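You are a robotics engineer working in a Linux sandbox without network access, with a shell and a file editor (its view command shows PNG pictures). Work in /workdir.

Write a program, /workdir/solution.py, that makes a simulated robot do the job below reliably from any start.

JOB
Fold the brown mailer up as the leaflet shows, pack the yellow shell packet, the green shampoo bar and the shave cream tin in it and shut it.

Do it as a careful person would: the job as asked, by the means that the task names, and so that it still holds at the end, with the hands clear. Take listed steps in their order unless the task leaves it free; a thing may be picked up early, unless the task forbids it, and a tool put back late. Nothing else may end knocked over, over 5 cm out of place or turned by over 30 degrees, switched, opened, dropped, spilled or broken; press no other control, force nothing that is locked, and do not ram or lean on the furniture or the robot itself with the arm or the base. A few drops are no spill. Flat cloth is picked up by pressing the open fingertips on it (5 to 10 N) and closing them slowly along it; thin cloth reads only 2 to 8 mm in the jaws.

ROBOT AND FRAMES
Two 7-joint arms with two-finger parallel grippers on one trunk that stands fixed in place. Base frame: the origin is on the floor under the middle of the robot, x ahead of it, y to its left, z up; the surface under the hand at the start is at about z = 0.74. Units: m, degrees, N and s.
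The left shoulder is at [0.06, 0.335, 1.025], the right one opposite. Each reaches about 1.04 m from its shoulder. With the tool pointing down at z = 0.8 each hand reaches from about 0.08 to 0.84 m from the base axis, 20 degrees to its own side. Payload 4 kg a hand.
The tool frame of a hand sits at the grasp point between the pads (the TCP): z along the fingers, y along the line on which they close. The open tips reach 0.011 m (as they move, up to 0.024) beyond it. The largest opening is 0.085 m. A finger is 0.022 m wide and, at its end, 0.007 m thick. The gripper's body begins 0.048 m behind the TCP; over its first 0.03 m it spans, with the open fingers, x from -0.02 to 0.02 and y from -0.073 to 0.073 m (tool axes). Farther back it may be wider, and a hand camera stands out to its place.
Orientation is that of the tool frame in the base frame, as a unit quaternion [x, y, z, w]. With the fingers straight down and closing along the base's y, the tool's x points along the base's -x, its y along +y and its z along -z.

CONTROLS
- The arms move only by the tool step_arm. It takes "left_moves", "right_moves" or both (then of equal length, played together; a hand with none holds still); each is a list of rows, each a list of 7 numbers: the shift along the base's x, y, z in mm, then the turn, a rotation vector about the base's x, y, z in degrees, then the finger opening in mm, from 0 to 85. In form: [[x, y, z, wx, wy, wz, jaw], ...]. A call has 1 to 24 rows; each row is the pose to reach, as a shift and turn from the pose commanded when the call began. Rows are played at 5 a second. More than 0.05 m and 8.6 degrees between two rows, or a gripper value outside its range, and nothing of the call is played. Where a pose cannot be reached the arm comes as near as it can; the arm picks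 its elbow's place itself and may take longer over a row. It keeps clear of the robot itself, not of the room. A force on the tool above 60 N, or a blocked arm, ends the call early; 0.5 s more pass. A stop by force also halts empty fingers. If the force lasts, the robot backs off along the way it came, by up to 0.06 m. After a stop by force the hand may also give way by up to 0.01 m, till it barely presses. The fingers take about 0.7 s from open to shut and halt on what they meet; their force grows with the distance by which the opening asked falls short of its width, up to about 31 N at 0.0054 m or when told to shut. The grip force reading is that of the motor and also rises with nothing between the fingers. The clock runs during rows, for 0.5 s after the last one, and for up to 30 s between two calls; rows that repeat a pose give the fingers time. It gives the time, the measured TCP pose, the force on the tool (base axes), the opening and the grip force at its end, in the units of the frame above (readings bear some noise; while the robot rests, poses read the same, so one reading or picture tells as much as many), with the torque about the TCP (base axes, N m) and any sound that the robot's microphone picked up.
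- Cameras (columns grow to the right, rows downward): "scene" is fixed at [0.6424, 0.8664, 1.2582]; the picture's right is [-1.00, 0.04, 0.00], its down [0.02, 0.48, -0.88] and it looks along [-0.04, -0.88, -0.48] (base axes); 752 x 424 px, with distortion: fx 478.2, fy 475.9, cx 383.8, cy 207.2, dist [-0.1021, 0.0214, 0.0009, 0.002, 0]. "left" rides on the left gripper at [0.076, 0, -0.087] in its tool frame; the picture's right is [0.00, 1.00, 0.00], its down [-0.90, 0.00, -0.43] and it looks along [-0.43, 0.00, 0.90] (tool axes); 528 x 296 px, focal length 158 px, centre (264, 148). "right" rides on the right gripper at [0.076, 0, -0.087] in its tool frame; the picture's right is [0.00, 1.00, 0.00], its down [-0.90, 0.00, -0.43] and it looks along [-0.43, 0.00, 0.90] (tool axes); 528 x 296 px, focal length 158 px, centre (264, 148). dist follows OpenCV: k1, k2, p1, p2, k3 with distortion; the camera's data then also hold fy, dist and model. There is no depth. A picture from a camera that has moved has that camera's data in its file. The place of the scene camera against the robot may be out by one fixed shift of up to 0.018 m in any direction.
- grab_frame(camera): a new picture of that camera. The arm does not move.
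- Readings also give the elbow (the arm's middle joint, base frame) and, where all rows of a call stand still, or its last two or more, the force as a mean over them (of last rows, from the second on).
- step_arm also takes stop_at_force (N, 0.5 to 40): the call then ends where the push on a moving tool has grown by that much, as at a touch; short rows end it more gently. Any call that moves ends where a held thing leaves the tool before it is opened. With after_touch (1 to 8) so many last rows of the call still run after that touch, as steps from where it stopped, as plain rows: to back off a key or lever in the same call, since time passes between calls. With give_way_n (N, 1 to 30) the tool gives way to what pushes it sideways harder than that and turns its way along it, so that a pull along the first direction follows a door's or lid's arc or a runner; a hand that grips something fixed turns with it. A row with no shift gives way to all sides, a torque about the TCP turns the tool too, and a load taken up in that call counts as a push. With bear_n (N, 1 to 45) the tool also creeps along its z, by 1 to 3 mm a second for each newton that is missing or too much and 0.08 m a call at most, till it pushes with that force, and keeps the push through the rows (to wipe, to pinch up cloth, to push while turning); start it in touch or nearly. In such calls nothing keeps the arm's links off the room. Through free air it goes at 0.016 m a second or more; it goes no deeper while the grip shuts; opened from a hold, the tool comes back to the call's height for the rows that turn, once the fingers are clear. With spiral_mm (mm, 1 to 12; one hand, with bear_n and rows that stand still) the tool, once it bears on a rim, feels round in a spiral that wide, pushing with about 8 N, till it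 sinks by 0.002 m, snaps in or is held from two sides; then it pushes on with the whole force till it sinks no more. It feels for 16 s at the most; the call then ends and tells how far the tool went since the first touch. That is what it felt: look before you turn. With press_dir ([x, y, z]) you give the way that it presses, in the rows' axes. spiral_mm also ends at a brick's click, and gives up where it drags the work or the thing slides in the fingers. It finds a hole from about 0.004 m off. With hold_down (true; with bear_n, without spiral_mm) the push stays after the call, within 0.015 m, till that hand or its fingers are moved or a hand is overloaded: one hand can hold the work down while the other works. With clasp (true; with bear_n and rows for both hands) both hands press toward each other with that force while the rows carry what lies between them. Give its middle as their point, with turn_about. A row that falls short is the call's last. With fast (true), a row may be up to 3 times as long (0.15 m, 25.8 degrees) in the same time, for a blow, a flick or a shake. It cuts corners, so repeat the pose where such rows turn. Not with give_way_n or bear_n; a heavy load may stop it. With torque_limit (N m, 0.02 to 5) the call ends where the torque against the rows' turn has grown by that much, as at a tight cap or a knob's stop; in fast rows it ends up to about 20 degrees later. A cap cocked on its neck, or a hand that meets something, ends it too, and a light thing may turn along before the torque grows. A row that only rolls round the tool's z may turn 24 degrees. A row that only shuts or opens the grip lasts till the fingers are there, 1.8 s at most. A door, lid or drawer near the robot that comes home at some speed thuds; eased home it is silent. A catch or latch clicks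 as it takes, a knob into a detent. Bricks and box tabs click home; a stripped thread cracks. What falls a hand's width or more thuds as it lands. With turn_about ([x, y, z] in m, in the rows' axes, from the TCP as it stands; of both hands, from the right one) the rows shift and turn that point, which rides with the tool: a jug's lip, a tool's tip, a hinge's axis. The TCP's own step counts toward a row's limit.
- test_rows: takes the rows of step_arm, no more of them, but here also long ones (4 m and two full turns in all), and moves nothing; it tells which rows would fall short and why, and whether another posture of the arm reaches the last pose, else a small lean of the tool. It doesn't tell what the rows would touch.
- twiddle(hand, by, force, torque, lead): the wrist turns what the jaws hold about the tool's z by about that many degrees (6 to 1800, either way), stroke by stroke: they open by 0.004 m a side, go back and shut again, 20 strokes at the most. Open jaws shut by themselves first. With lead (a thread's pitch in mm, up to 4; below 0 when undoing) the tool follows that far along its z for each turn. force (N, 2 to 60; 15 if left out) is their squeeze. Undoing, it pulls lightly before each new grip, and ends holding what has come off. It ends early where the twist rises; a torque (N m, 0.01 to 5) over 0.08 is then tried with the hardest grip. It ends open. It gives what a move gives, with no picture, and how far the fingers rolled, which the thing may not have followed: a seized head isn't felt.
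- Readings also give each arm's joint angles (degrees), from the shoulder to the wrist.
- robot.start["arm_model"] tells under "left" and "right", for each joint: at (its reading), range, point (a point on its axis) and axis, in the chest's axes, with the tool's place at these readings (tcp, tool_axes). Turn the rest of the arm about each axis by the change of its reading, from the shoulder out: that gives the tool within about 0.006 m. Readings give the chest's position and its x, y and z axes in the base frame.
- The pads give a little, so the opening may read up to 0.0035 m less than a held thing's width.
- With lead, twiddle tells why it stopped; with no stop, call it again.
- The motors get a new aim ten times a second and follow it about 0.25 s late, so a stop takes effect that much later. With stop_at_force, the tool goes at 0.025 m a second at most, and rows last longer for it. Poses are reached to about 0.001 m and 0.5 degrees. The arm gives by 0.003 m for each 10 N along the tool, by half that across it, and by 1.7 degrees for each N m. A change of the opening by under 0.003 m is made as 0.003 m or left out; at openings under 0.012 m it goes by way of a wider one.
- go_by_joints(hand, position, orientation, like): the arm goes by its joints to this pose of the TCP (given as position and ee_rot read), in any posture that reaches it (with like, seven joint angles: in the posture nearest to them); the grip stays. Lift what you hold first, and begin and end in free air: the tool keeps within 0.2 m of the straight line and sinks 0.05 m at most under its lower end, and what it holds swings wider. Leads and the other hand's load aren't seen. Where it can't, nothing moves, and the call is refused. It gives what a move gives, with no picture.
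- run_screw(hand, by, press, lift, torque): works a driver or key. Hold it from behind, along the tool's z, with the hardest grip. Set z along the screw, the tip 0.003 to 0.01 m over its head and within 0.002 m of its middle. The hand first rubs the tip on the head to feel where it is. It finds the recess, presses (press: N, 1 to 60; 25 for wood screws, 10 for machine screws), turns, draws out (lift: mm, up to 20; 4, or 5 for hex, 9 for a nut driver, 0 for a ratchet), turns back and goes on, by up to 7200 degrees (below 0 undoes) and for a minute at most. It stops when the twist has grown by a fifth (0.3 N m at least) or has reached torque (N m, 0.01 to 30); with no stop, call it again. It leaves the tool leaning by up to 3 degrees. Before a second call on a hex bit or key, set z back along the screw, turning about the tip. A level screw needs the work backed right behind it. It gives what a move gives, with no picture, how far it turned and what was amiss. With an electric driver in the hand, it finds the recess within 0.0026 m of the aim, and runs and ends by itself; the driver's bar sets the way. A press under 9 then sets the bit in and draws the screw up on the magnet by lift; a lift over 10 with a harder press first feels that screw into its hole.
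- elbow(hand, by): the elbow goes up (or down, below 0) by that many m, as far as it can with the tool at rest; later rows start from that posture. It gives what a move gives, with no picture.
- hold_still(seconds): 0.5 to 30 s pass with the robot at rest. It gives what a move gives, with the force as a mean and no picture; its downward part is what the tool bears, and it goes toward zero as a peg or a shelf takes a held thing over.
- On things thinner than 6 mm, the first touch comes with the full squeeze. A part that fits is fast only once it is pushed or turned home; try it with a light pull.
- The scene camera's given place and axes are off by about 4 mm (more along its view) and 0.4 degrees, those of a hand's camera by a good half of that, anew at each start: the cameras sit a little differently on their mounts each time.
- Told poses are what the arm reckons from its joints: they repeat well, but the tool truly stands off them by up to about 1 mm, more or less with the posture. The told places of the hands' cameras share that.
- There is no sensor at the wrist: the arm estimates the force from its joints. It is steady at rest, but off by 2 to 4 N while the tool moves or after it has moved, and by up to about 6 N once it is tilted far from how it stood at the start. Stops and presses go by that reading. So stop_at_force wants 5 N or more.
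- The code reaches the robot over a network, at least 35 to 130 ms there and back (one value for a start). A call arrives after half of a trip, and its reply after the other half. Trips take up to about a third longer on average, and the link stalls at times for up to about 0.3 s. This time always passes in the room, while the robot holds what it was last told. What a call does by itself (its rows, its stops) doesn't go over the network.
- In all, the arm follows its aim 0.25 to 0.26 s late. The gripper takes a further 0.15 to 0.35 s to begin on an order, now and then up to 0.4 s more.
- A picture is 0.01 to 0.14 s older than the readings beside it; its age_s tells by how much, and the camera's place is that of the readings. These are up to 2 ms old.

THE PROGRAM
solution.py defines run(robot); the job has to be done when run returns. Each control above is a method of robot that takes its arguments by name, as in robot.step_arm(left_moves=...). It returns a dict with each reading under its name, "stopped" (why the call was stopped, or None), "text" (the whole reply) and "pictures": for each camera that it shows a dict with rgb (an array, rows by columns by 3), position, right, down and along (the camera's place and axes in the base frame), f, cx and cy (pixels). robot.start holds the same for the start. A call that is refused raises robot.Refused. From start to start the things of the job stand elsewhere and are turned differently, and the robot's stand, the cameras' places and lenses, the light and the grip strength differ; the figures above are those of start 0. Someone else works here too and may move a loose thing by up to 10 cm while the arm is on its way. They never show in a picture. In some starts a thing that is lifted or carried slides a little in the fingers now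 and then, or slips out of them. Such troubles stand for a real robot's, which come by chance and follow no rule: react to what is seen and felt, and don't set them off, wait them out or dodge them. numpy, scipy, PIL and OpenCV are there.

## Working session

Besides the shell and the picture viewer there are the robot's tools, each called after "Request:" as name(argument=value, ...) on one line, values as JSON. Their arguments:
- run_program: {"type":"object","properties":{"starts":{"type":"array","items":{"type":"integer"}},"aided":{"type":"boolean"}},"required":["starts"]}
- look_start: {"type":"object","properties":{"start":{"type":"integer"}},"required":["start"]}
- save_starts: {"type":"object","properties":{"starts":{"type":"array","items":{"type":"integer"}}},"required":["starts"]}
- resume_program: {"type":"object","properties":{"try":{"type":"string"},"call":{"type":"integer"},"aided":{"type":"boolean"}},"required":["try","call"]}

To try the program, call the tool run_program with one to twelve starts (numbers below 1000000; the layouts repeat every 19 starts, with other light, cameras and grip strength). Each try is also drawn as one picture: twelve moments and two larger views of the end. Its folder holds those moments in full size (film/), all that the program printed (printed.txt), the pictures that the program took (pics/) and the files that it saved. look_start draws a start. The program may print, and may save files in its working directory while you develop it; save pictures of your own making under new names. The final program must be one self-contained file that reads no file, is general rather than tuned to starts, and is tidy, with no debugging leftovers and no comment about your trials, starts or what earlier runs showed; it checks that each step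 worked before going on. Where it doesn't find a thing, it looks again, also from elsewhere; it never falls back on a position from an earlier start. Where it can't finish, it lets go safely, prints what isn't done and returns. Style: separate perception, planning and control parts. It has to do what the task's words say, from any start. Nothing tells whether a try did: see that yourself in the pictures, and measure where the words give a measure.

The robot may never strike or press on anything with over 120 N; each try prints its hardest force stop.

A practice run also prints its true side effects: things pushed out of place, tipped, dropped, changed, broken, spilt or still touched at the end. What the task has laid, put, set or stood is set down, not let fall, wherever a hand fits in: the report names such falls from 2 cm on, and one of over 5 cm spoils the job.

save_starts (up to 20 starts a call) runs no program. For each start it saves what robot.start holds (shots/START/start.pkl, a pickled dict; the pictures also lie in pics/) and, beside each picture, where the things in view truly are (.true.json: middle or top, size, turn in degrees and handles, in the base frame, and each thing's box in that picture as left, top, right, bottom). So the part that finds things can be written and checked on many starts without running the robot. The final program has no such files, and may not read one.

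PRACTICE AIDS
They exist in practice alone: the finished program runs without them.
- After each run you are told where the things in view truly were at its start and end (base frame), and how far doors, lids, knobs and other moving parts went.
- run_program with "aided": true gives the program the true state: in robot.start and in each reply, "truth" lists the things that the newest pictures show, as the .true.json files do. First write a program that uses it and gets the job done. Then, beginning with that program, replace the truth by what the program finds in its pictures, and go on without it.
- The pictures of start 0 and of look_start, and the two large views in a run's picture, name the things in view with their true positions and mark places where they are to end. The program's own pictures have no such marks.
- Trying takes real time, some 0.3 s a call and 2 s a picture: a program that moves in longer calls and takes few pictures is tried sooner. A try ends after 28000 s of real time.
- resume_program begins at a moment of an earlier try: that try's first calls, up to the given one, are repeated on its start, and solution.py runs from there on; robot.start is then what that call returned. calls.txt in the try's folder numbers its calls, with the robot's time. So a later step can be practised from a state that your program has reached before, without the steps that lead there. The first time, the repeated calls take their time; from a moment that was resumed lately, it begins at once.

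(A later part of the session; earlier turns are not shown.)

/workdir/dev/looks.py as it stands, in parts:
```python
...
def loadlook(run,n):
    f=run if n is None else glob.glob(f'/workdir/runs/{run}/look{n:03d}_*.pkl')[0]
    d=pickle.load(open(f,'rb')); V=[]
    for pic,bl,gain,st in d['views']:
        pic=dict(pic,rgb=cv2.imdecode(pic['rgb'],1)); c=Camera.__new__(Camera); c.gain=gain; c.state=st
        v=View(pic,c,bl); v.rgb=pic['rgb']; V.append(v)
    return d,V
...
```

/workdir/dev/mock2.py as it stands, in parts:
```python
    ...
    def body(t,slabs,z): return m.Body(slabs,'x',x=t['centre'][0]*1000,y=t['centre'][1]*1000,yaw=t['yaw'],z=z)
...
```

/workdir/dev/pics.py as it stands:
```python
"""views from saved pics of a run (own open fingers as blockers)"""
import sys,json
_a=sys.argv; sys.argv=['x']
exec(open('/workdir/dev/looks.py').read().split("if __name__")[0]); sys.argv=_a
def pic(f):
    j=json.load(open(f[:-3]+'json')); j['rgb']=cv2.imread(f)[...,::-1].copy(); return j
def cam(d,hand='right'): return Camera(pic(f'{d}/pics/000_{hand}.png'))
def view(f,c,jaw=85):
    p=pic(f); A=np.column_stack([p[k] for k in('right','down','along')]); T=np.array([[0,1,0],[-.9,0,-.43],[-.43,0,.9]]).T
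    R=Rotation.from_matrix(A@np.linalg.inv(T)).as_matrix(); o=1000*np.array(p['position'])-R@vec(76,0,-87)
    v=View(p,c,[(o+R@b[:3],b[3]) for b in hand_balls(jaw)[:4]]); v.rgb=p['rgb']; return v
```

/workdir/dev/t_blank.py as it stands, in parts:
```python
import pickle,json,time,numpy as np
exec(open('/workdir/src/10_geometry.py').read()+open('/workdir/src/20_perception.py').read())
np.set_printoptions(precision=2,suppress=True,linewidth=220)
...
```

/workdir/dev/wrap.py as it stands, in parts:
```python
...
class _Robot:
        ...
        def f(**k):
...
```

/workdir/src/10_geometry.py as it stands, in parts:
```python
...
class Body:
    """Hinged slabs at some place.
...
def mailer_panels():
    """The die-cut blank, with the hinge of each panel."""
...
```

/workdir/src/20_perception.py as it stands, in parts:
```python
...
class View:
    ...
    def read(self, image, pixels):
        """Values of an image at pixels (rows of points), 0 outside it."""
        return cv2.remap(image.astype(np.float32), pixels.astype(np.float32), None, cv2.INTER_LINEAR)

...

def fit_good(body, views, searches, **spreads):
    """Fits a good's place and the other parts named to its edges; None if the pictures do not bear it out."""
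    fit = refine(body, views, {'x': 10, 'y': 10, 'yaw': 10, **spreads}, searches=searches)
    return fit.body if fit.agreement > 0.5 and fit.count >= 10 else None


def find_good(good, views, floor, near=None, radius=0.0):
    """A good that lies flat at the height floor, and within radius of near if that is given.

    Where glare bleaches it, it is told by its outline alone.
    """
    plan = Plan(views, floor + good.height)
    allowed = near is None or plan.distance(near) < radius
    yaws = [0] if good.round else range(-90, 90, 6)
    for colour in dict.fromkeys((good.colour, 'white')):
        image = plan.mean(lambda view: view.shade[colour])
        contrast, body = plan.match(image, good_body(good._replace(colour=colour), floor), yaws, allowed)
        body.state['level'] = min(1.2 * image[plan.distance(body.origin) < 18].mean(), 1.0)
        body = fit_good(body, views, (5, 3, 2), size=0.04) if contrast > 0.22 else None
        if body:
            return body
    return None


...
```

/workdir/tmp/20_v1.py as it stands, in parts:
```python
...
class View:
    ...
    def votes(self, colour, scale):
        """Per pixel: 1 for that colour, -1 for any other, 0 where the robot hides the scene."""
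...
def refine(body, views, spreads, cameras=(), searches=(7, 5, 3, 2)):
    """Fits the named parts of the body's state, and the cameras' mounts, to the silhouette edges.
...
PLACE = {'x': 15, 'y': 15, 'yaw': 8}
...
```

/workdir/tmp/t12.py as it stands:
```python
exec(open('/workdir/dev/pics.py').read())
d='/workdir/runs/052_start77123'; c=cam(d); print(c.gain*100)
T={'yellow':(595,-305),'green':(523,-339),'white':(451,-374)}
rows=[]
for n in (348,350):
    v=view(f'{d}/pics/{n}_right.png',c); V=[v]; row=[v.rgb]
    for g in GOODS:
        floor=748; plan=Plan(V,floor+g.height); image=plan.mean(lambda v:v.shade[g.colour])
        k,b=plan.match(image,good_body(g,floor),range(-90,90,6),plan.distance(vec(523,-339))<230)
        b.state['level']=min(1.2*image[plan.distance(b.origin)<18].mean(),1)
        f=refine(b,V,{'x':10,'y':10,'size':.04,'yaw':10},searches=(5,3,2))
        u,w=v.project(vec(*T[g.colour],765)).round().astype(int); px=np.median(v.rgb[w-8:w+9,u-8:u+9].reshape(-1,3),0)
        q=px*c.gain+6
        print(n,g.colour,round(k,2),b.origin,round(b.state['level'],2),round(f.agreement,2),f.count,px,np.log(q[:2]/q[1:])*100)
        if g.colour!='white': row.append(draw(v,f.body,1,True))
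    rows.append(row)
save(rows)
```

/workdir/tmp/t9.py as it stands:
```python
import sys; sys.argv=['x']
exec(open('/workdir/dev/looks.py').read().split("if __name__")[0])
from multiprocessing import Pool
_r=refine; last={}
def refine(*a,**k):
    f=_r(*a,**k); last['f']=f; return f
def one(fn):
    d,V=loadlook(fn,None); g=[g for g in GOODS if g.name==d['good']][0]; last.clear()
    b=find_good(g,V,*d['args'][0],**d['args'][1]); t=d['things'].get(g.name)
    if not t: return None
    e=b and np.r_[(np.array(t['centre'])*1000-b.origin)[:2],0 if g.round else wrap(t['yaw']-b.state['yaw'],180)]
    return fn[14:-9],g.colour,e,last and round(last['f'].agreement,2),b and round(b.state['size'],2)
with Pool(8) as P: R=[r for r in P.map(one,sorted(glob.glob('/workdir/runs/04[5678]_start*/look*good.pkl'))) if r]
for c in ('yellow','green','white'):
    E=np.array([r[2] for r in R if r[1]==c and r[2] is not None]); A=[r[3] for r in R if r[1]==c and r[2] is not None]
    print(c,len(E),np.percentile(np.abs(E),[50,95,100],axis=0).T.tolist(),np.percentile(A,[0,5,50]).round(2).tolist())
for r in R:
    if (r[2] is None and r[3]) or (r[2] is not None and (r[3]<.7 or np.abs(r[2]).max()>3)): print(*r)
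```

```bash
cd /workdir; export OMP_NUM_THREADS=1; python3 - <<'E'
p='/workdir/src/20_perception.py'; s=open(p).read()
s=s.replace('''def fit_good(body, views, searches, **spreads):''','''def fit_good(body, views, searches, agreement=0.5, **spreads):''')
s=s.replace('''fit.agreement > 0.5 and fit.count >= 10''','''fit.agreement > agreement and fit.count >= 10''')
s=s.replace('''    Where glare bleaches it, it is told by its outline alone.''','''    Where glare bleaches it, it is told by its outline alone, which then has to fit more closely.''')
s=s.replace('''    for colour in dict.fromkeys((good.colour, 'white')):''','''    for colour, agreement in {'white': 0.7, good.colour: 0.5}.items():''')
s=s.replace('''{'white': 0.7, good.colour: 0.5}.items()''','''((good.colour, 0.5), ('white', 0.7))''')
s=s.replace('''(5, 3, 2), size=0.04)''','''(5, 3, 2), agreement, size=0.04)''')
open(p,'w').write(s)
E
python3 tmp/c5.py new13 1.3; python3 tmp/t9.py; python3 tmp/t12.py
```

```text
yellow 151 err [2.6, 6.0, 7.8] none 2 ['1123', '77123'] wrong []
green 162 err [2.5, 6.4, 85.8] none 2 ['1084', '1097'] wrong [('1018', 81), ('1115', 78), ('1123', 86)]
white 161 err [2.4, 5.1, 80.2] none 0 [] wrong [('1147', 80), ('1172', 77)]
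blank 199 err [2.3, 4.5, 6.0] none 1 ['1075'] wrong []
board 170 err [3.2, 6.4, 15.0] none 2 ['1097', '77123'] wrong [('1054', 15)]
yellow 114 [[0.604914648963927, 1.918421045281076, 2.828625486644796], [1.1260495198378067, 3.132849696349741, 4.129140126293066], [0.34020484360949155, 0.8773366301351256, 1.5237265414194212]] [0.7, 0.78, 0.93]
green 105 [[0.7170622031758285, 1.7828084316299735, 2.176610862196867], [0.65740340084119, 2.068096985217209, 2.9311825062311243], [0.31773578048543527, 0.783754454214306, 1.9001182419154077]] [0.77, 0.84, 1.0]
white 95 [[0.6325504844012357, 1.5072404944761892, 9.745225260296024], [0.9057800425676419, 2.0726079015924874, 2.4268805308202275], [0.0, 0.0, 0.0]] [0.6, 0.78, 0.92]
045_start0/look002 yellow [-0.5  4.1  0.2] 0.76 1.02
045_start0/look065 white None {'f': Fit(body=<__main__.Body object at 0x7efc1e896e90>, agreement=0.8564102564102564, count=167)} None
045_start0/look066 white None {'f': Fit(body=<__main__.Body object at 0x7efc1e896e90>, agreement=0.8564102564102564, count=167)} None
045_start0/look067 white None {'f': Fit(body=<__main__.Body object at 0x7efc1e896e90>, agreement=0.8564102564102564, count=167)} None
045_start0/look068 white None {'f': Fit(body=<__main__.Body object at 0x7efc1e896e90>, agreement=0.8564102564102564, count=167)} None
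045_start0/look070 white None {'f': Fit(body=<__main__.Body object at 0x7efc1e896e90>, agreement=0.8564102564102564, count=167)} None
045_start0/look071 white None {'f': Fit(body=<__main__.Body object at 0x7efc1e896e90>, agreement=0.8564102564102564, count=167)} None
045_start0/look072 white None {'f': Fit(body=<__main__.Body object at 0x7efc1e896e90>, agreement=0.8564102564102564, count=167)} None
045_start0/look073 white None {'f': Fit(body=<__main__.Body object at 0x7efc1e896e90>, agreement=0.8564102564102564, count=167)} None
045_start0/look074 white None {'f': Fit(body=<__main__.Body object at 0x7efc1e896e90>, agreement=0.8564102564102564, count=167)} None
045_start0/look075 white None {'f': Fit(body=<__main__.Body object at 0x7efc1e896e90>, agreement=0.8564102564102564, count=167)} None
045_start10/look059 white [-7.6  0.9  0. ] 0.91 1.04
045_start16/look055 white [-9.7  0.9  0. ] 1.0 1.04
045_start3/look002 yellow [-1.8  3.1 -0.6] 0.91 1.02
045_start3/look041 yellow [-0.4  3.2  0.3] 0.8 1.04
045_start3/look057 white [-9.7  2.4  0. ] 1.0 1.04
046_start0/look002 yellow [-0.4  4.1  0.3] 0.77 1.02
047_start21/look052 white None {'f': Fit(body=<__main__.Body object at 0x7efc1e897110>, agreement=0.09090909090909091, count=4)} None
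047_start21/look053 white None 0.08 None
047_start21/look056 white None {'f': Fit(body=<__main__.Body object at 0x7efc1e897110>, agreement=0.09090909090909091, count=4)} None
047_start21/look057 white None 0.09 None
047_start21/look059 white None 0.06 None
047_start21/look060 white None {'f': Fit(body=<__main__.Body object at 0x7efc1e8b5350>, agreement=1.0, count=80)} None
047_start21/look061 white None 0.02 None
047_start23/look002 yellow [0.5 3.9 0.3] 0.79 1.0
047_start26/look039 yellow [0.2 3.4 0.5] 0.87 1.03
047_start26/look040 yellow [0.2 3.1 0.6] 0.81 1.02
047_start29/look037 yellow [ 0.6  3.1 -0.7] 0.95 1.0
047_start34/look048 white [-1.2 -1.2  0. ] 0.6 0.99
048_start22/look006 yellow None 0.19 None
048_start22/look014 yellow None 0.17 None
048_start22/look019 yellow None 0.17 None
[ 95.5 100.  110. ]
348 yellow 0.52 [ 595. -305.  748.] 0.72 0.88 53 [225. 230. 162.] [-6.6 24.7]
348 green 0.62 [ 523. -338.  748.] 0.76 1.0 72 [209. 232. 173.] [-14.6  19.2]
348 white 0.48 [ 454.  -371.   763.5] 0.69 0.95 76 [227. 234. 229.] [-7.4 -7.2]
350 yellow 0.45 [ 595. -305.  748.] 0.58 0.98 59 [245. 251. 185.] [-6.9 20.4]
350 green 0.58 [ 526. -338.  748.] 0.7 0.86 49 [231. 253. 194.] [-13.4  16.6]
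350 white 0.52 [ 454.  -374.   763.5] 0.79 1.0 79 [249. 255. 250.] [-6.8 -7.4]
```

```bash
cd /workdir; export OMP_NUM_THREADS=1; cat dev/build.py | head -90; ls runs/047_start21 | head -8
```

```text
"""build.py final | build.py [stop=N] [resume=RUN:STEP] [extra=file]"""
import sys,glob,base64,zlib,pickle
A=dict(a.split('=') if '=' in a else (a,1) for a in sys.argv[1:])
s=''.join(open(f).read() for f in sorted(glob.glob('/workdir/src/*.py')))
if 'final' not in A:
    s+=open('/workdir/dev/wrap.py').read()
    if 'stop' in A: s+=f"_D.STOP={A['stop']}\n"
    if 'resume' in A:
        r,st=A['resume'].split(':'); d=glob.glob(f'/workdir/runs/{r}*')[0]; b=open(f'{d}/state{int(st):02d}.pkl','rb').read()
        s+=f"_D.RESUME={base64.b64encode(zlib.compress(b))!r}\n"; print('resume',d.split('/')[-1],'call',pickle.loads(b)['call'])
    if 'k' in A: s+=f"_D.K={A['k']}\n"
    if 'extra' in A: s+=open(A['extra']).read()
open('/workdir/solution.py','w').write(s)
calls.txt
film
film.png
joints.txt
log.txt
look001_blank.pkl
look002_good.pkl
look003_good.pkl
```

```bash
cd /workdir; export OMP_NUM_THREADS=1; cat dev/wrap.py; cat > tmp/c9.py <<'E'
# card map old vs new on recorded mailer looks
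exec(open('/workdir/dev/pics.py').read())
from multiprocessing import Pool
cv2.setNumThreads(1)
src=open('/workdir/tmp/20_v1.py').read(); ns=dict(globals()); exec(src,ns); NewView=View
def one(fn):
    global View
    out=[]
    for View in(ns['View'],NewView):
        d,V=loadlook(fn,None)
        if not d.get('result'): return None
        b=Body(mailer_panels(),'card',**d['result']); f=refine(b,V,{**PLACE,**{n:5 for n in b.slabs if b.state[n]}})
        out.append((f.agreement,f.count,*[f.body.state[k] for k in PLACE],sum((v.votes('card',1)>0).sum() for v in V)))
    return fn[14:-4],np.array(out)
F=[f for f in sorted(glob.glob('/workdir/runs/04[57]_start*/look*.pkl')) if 'good' not in f and 'blank' not in f][::3]
print(len(F),set(f.split('_')[-1] for f in F))
with Pool(2) as P: R=[r for r in P.map(one,F) if r]
D=np.array([r[1][1]-r[1][0] for r in R]); print(np.percentile(D,[0,5,50,95,100],axis=0).T.round(2).tolist())
for r in sorted(R,key=lambda r:r[1][1,0]-r[1][0,0])[:5]+sorted(R,key=lambda r:r[1][0,5]-r[1][1,5])[:3]: print(r[0],r[1].round(2).tolist())
E
python3 tmp/c9.py
```

```text
# ---------------- DEV WRAPPER (practice only) ----------------
import pickle as _pk, base64 as _b64, traceback as _tb, time as _time, zlib as _zl
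np.set_printoptions(precision=1, suppress=True, linewidth=250)
_SH={'back wall':'back','front wall':'front','left outer wall':'left wall','right outer wall':'right wall','left wall top':'left strip','right wall top':'right strip','left lid wing':'left wing','right lid wing':'right wing','tuck flap':'tuck'}
_AB={'front':'F','back':'B','lid':'LID','tuck':'T'}
for _s in ('left','right'):
    for _k,_v in (('wall','O'),('strip','T'),('inner wall','I'),('wing','W'),('front ear','FE'),('back ear','BE')): _AB[f'{_s} {_k}']=_s[0].upper()+_v
_CEN={'front':((0,-94.5),None),'back':((0,94.5),None),'lid':((0,187.3),'back'),'left wall':((-133.8,0),None),'right wall':((133.8,0),None),'left strip':((-172.7,0),'left wall'),'right strip':((172.7,0),'right wall')}
class _D:
    step=0; n=0; ang={}; things={}; job=None; looks=0; fresh={}; shown={}; MOCK=False; K=0; RESUME=None; STOP=99
def _truth(r):
    t=r.get('truth')
    if not t: return
    if isinstance(t,dict): t=t['things']
    _D.things.update({x['name']:x for x in t}); _D.last={x['name']:x for x in t}
    for x in t:
        if 'now' in x: k=x['name'][13:]; _D.ang[_SH.get(k,k)]=x['now']
def _tpose():
    m=_D.things.get('brown mailer')
    if not m: return None
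    A=[[0,0]]; B=[m['centre'][:2]]
    for k,x in _D.last.items():
        c=_SH.get(k[13:],k[13:])
        if c in _CEN and all(abs(_D.ang.get(p,0))<1.5 for p in (c,_CEN[c][1])): A.append(_CEN[c][0]); B.append(x['centre'][:2])
    A=np.array(A,float); B=np.array(B)*1000
    if len(A)<3: return vec(B[0,0],B[0,1],m['yaw'])
    a=(A-A.mean(0))@[1,1j]; b=(B-B.mean(0))@[1,1j]; y=np.angle((b*a.conj()).sum()); o=B.mean(0)@[1,1j]-(A.mean(0)@[1,1j])*np.exp(1j*y)
    return vec(o.real,o.imag,np.degrees(y))
def _p(*a):
    t=re.sub(' +',' ',' '.join(map(str,a))).replace('[ ','[').replace(' ]',']')
    if _D.MOCK: print(t)
    else:
        with open('log.txt','a') as f: f.write(t+'\n')
def _err(b):
    t=_tpose()
    if t is None or b is None: return ''
    return np.r_[b.to_own(vec(t[0],t[1],740))[:2],wrap(t[2]-b.state['yaw'])]
class _Robot:
    def __init__(s,r): s.r=r; s.start=r.start; s.Refused=r.Refused; _truth(r.start)
    def __getattr__(s,name):
        def f(**k):
            r=getattr(s.r,name)(**k); _D.n+=1; _truth(r)
            if name!='grab_frame' and not _D.MOCK:
                with open('joints.txt','a') as jf: jf.write(repr((_D.n,_D.step,name,k.get('hand'),r['left_joint angles'],r['right_joint angles'],r.get('left_elbow'),r.get('right_elbow')))+'\n')
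            if name=='elbow': _p(f'#{_D.n} elbow',k['hand'])
            odd=[l for l in r.get('text','').split('\n') if l and not l.startswith(('time_s','left_','right_','chest','left joints','right joints')) and 'changed by as much' not in l and 'hardest press' not in l and not l.startswith('stops so far')]
            if odd and 'would meet' in odd[0]: _p('   joints',r['left_joint angles'],r['right_joint angles'])
            if odd and name not in('grab_frame','elbow'): _p(f'#{_D.n} !',' | '.join(odd)[:(60 if 'left the tool' in odd[0] else 220)])
            return r
        return f
def _jn(s,h):
    q=s.joints(h); o=''.join(f' j{i+1}={q[i]:.0f}' for i,lo,hi in ((1,-115,115),(3,15,136),(4,-160,160),(5,15,108),(6,-158,158)) if not lo<q[i]<hi)
    e=s.reading.get('right_elbow',[0,0])[1]
    return o+(f' ey{e*1000:.0f}' if h=='right' and e<-.38 else '')
_move=Hands.move
def _lmove(s,frame,paths,*a,**k):
    try: return _move(s,frame,paths,*a,**k)
    finally:
        if not _D.MOCK or _D.MOCK>1:
            fr=_D.job.mailer or frame
            ch=' '.join(f'{_AB[n]}{v:.0f}' for n,v in _D.ang.items() if abs(v-_D.shown.get(n,0))>=1.5); _D.shown.update({n:v for n,v in _D.ang.items() if abs(v-_D.shown.get(n,0))>=1.5})
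            _p(f'#{_D.n} {s.reading["time_s"]:.0f}s',*[f'{h[0]}:{s.tip(fr,h).round().astype(int)} F{(fr.axes.T@s.force(h)).round().astype(int)} w{s.width(h):.0f}' +_jn(s,h) for h in paths],_err(_D.job.mailer),ch)
Hands.move=_lmove
_vinit=View.__init__
def _lview(s,picture,camera,blockers=()):
    _vinit(s,picture,camera,blockers); s.raw=(picture,list(blockers))
View.__init__=_lview
def _dump(kind,views,**k):
    _D.looks+=1
    if _D.MOCK: return
    V=[({**v.raw[0],'rgb':cv2.imencode('.png',v.raw[0]['rgb'])[1]},v.raw[1],v.camera.gain,dict(v.camera.state)) for v in views]
    _pk.dump(dict(kind=kind,views=V,truth=_tpose(),ang=dict(_D.ang),things=dict(_D.things),call=_D.n,**k),open(f'look{_D.looks:03d}_{kind}.pkl','wb'))
_track=track_mailer
def track_mailer(mailer,views,expected,*a,**k):
    t0=_time.time(); f=_track(mailer,views,expected,*a,**k); _dump('track',views,state=dict(mailer.state),expected=tuple(expected),result=dict(f.body.state))
    _p(f' L{_D.looks} ag{f.agreement:.2f} n{f.count} err',_err(f.body),*[f'{_AB[n]}{f.body.state[n]:.0f}/{_D.ang.get(n,"?")}' for n in _AB if n in expected or abs(f.body.state[n]-_D.ang.get(n,f.body.state[n]))>8])
    return f
_fg=find_good
def find_good(good,views,*a,**k):
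    b=_fg(good,views,*a,**k); _dump('good',views,good=good.name,args=(a,k)); t=_D.things.get(good.name)
    _p(f' L{_D.looks}',good.colour,b and b.origin,b and t and np.r_[np.array(t['centre'])*1000-b.origin-Z*(b.slabs['good'].thickness-good.height/2),wrap(t['yaw']-b.state['yaw'],180)],t and t['tilt'])
    return b
_sf=Job.slide_in_fingers
def _lsf(s,good,body):
    v=_sf(s,good,body); t=_D.things.get(good.name)
    if not _D.MOCK: _p(f' slide {v:.1f}',t and (np.array(t['centre'])*1000-BASE.to_base(s.hands.tip(BASE,'right')))@s.hands.aim['right'].axes,t and t['tilt'])
    return v
Job.slide_in_fingers=_lsf
_fb=find_blank
def find_blank(views):
    b=_fb(views); _dump('blank',views); _p(f' L{_D.looks} blank',b and vec(*(b.state[k] for k in PLACE)),'err',_err(b)); return b
def _save(job,i):
    h=job.hands
    S=dict(step=i,call=_D.n,cams={k:(c.gain,c.state) for k,c in job.cameras.items()},aim={k:tuple(v) for k,v in h.aim.items()},ang=_D.ang,
           model=_D.model,bodies={k:getattr(job,k) and getattr(job,k).state for k in ('mailer','board')},edge=job.table_edge,packed=[g.name for g in job.packed],holds={h:[tuple(p) for p in r] for h,r in job.holds.items()})
    if not _D.MOCK: _pk.dump(S,open(f'state{i:02d}.pkl','wb'))
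_run=run
def run(robot):
    robot=_Robot(robot); S=_D.RESUME and _pk.loads(_zl.decompress(_b64.b64decode(_D.RESUME)))
    if S:
        robot.start=dict(robot.start,arm_model=S['model']); _D.n=S['call']; _D.ang.update({**S['ang'],**_D.ang})
        robot.start['pictures']={h:robot.r.grab_frame(camera=h)['pictures'][h] for h in ('left','right')}; _D.n+=2
    _D.model=robot.start['arm_model']; steps=Job.steps
    if S: S['step']+=_D.K
    seen=set()
    def logged(job):
        _D.job=job
        if S:
            for k,(g,st) in S['cams'].items(): job.cameras[k].gain=g; job.cameras[k].state.update(st)
            job.hands.aim={k:Tool(*v) for k,v in S['aim'].items()}; job.table_edge=S['edge']; job.packed=[g for g in GOODS if g.name in S['packed']]
            job.holds={h:[Pose(*p) for p in r] for h,r in S['holds'].items()}
            job.mailer=Body(mailer_panels(),'card',**S['bodies']['mailer']); job.board=Body({'board':BOARD},'board',**S['bodies']['board'])
        def one(i,name,f):
            def g():
                _p(f'== {i} {name} (call {_D.n}, {_time.time()-T0:.0f}s real)')
                _D.step=i
                if i not in seen: _save(job,i); seen.add(i)
                try: f()
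                except (Failure,robot.Refused) as e: _p('FAIL',e); raise
                except Exception: _p(_tb.format_exc()); raise Failure('of a bug')
            return name,g
        return [one(i,n,f) for i,(n,f) in enumerate(steps(job)) if (S['step'] if S else 0)<=i<_D.STOP]
    Job.steps=logged; T0=_time.time()
    try: _run(robot)
    finally: Job.steps=steps
    _p('END',f'{_time.time()-T0:.0f}s real',_tpose(),*[f'{_AB[n]}{v:.0f}' for n,v in _D.ang.items()])
267 {'track.pkl'}
[[-0.03, -0.0, 0.0, 0.0, 0.08], [-21.0, -2.0, 0.0, 1.0, 17.0], [-0.16, -0.01, 0.0, 0.0, 0.12], [-0.06, -0.01, 0.0, 0.01, 0.12], [-0.09, -0.0, 0.0, 0.01, 0.11], [0.0, 0.0, 0.0, 1.0, 2972.0]]
047_start33/look052_track [[0.94, 203.0, 468.71, 222.57, -91.25, 26852.0], [0.92, 194.0, 468.67, 222.57, -91.21, 26852.0]]
045_start18/look029_track [[0.94, 322.0, 485.01, 207.38, -99.73, 89053.0], [0.93, 319.0, 485.01, 207.41, -99.72, 89053.0]]
047_start27/look036_track [[0.74, 168.0, 469.02, 227.71, -90.16, 73624.0], [0.73, 166.0, 469.01, 227.71, -90.15, 73624.0]]
045_start10/look056_track [[0.83, 162.0, 453.63, 163.52, -96.27, 53568.0], [0.82, 162.0, 453.63, 163.52, -96.26, 53568.0]]
045_start10/look006_track [[0.77, 341.0, 444.17, 280.01, -90.82, 60727.0], [0.76, 335.0, 444.15, 280.0, -90.82, 60732.0]]
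045_start10/look015_track [[0.67, 136.0, 444.38, 281.28, -92.17, 155343.0], [0.74, 153.0, 444.39, 281.31, -92.16, 158315.0]]
045_start3/look022_track [[0.9, 360.0, 486.76, 159.58, -94.14, 105936.0], [0.9, 360.0, 486.76, 159.58, -94.14, 106123.0]]
045_start3/look007_track [[0.97, 562.0, 446.6, 161.09, -90.63, 90155.0], [0.97, 562.0, 446.6, 161.09, -90.63, 90262.0]]
```

```bash
cd /workdir; export OMP_NUM_THREADS=1; cat > tmp/c10.py <<'E'
exec(open('/workdir/dev/pics.py').read())
import os
R=[]
for s in sorted(os.listdir('/workdir/shots'),key=int):
    for hand in('left','right'):
        im=cv2.imread(f'/workdir/shots/{s}/pics/000_{hand}.png').astype(np.float32); g=im[...,1]
        c=cam(f'/workdir/shots/{s}',hand)
        e=np.abs(cv2.Laplacian(cv2.GaussianBlur(g,(0,0),.7),-1))[170:,:]; sharp=np.percentile(e,99)/np.percentile(g,80)
        noise=np.median(np.abs(g-cv2.blur(g,(3,3))))/np.median(g)
        cn=np.median(np.abs((im[...,2]-g)-cv2.blur(im[...,2]-g,(5,5))))/np.median(g)
        R.append((s,hand,np.percentile(g,70),sharp*100,noise*100,cn*100,np.log(c.gain[2]/c.gain[0])*100,np.log(c.gain[2]*c.gain[0])*100))
for i,n in enumerate(('bright','sharp','noise','cnoise','cast','tint'),2):
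    S=sorted(R,key=lambda r:r[i]); print(n,[(r[0],r[1][0],round(float(r[i]),1)) for r in S[:4]+[S[len(S)//2]]+S[-4:]])
E
python3 tmp/c10.py; python3 dev/build.py
```

```text
bright [('1032', 'l', 107.0), ('1133', 'l', 114.0), ('1065', 'l', 115.0), ('1009', 'l', 121.0), ('1', 'l', 160.0), ('1068', 'l', 212.0), ('77123', 'r', 212.0), ('1123', 'r', 229.0), ('1075', 'l', 254.0)]
sharp [('1156', 'l', 12.1), ('1028', 'r', 12.1), ('1042', 'r', 12.2), ('1024', 'r', 12.4), ('1005', 'l', 23.9), ('9', 'l', 39.3), ('1134', 'r', 39.9), ('15', 'r', 40.2), ('1092', 'r', 40.5)]
noise [('1091', 'r', 0.2), ('1028', 'r', 0.3), ('1075', 'l', 0.3), ('1062', 'r', 0.3), ('1146', 'r', 0.6), ('1020', 'l', 1.3), ('1009', 'l', 1.3), ('1065', 'l', 1.3), ('1032', 'l', 1.4)]
cnoise [('1147', 'r', 0.2), ('1097', 'r', 0.2), ('1025', 'r', 0.2), ('1091', 'r', 0.2), ('1161', 'l', 0.4), ('1021', 'l', 0.9), ('1009', 'l', 0.9), ('1065', 'l', 0.9), ('1032', 'l', 1.1)]
cast [('1088', 'l', -10.5), ('1039', 'r', -4.4), ('3', 'l', -2.6), ('1160', 'l', -1.4), ('12', 'l', 12.7), ('1019', 'r', 28.3), ('1173', 'l', 28.7), ('1138', 'r', 29.6), ('1115', 'r', 36.1)]
tint [('1037', 'r', -4.3), ('1006', 'l', -3.0), ('1128', 'l', -2.8), ('2', 'r', -2.6), ('1053', 'l', 3.5), ('1108', 'r', 10.2), ('1119', 'r', 10.2), ('1155', 'l', 10.3), ('1106', 'l', 11.1)]
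```

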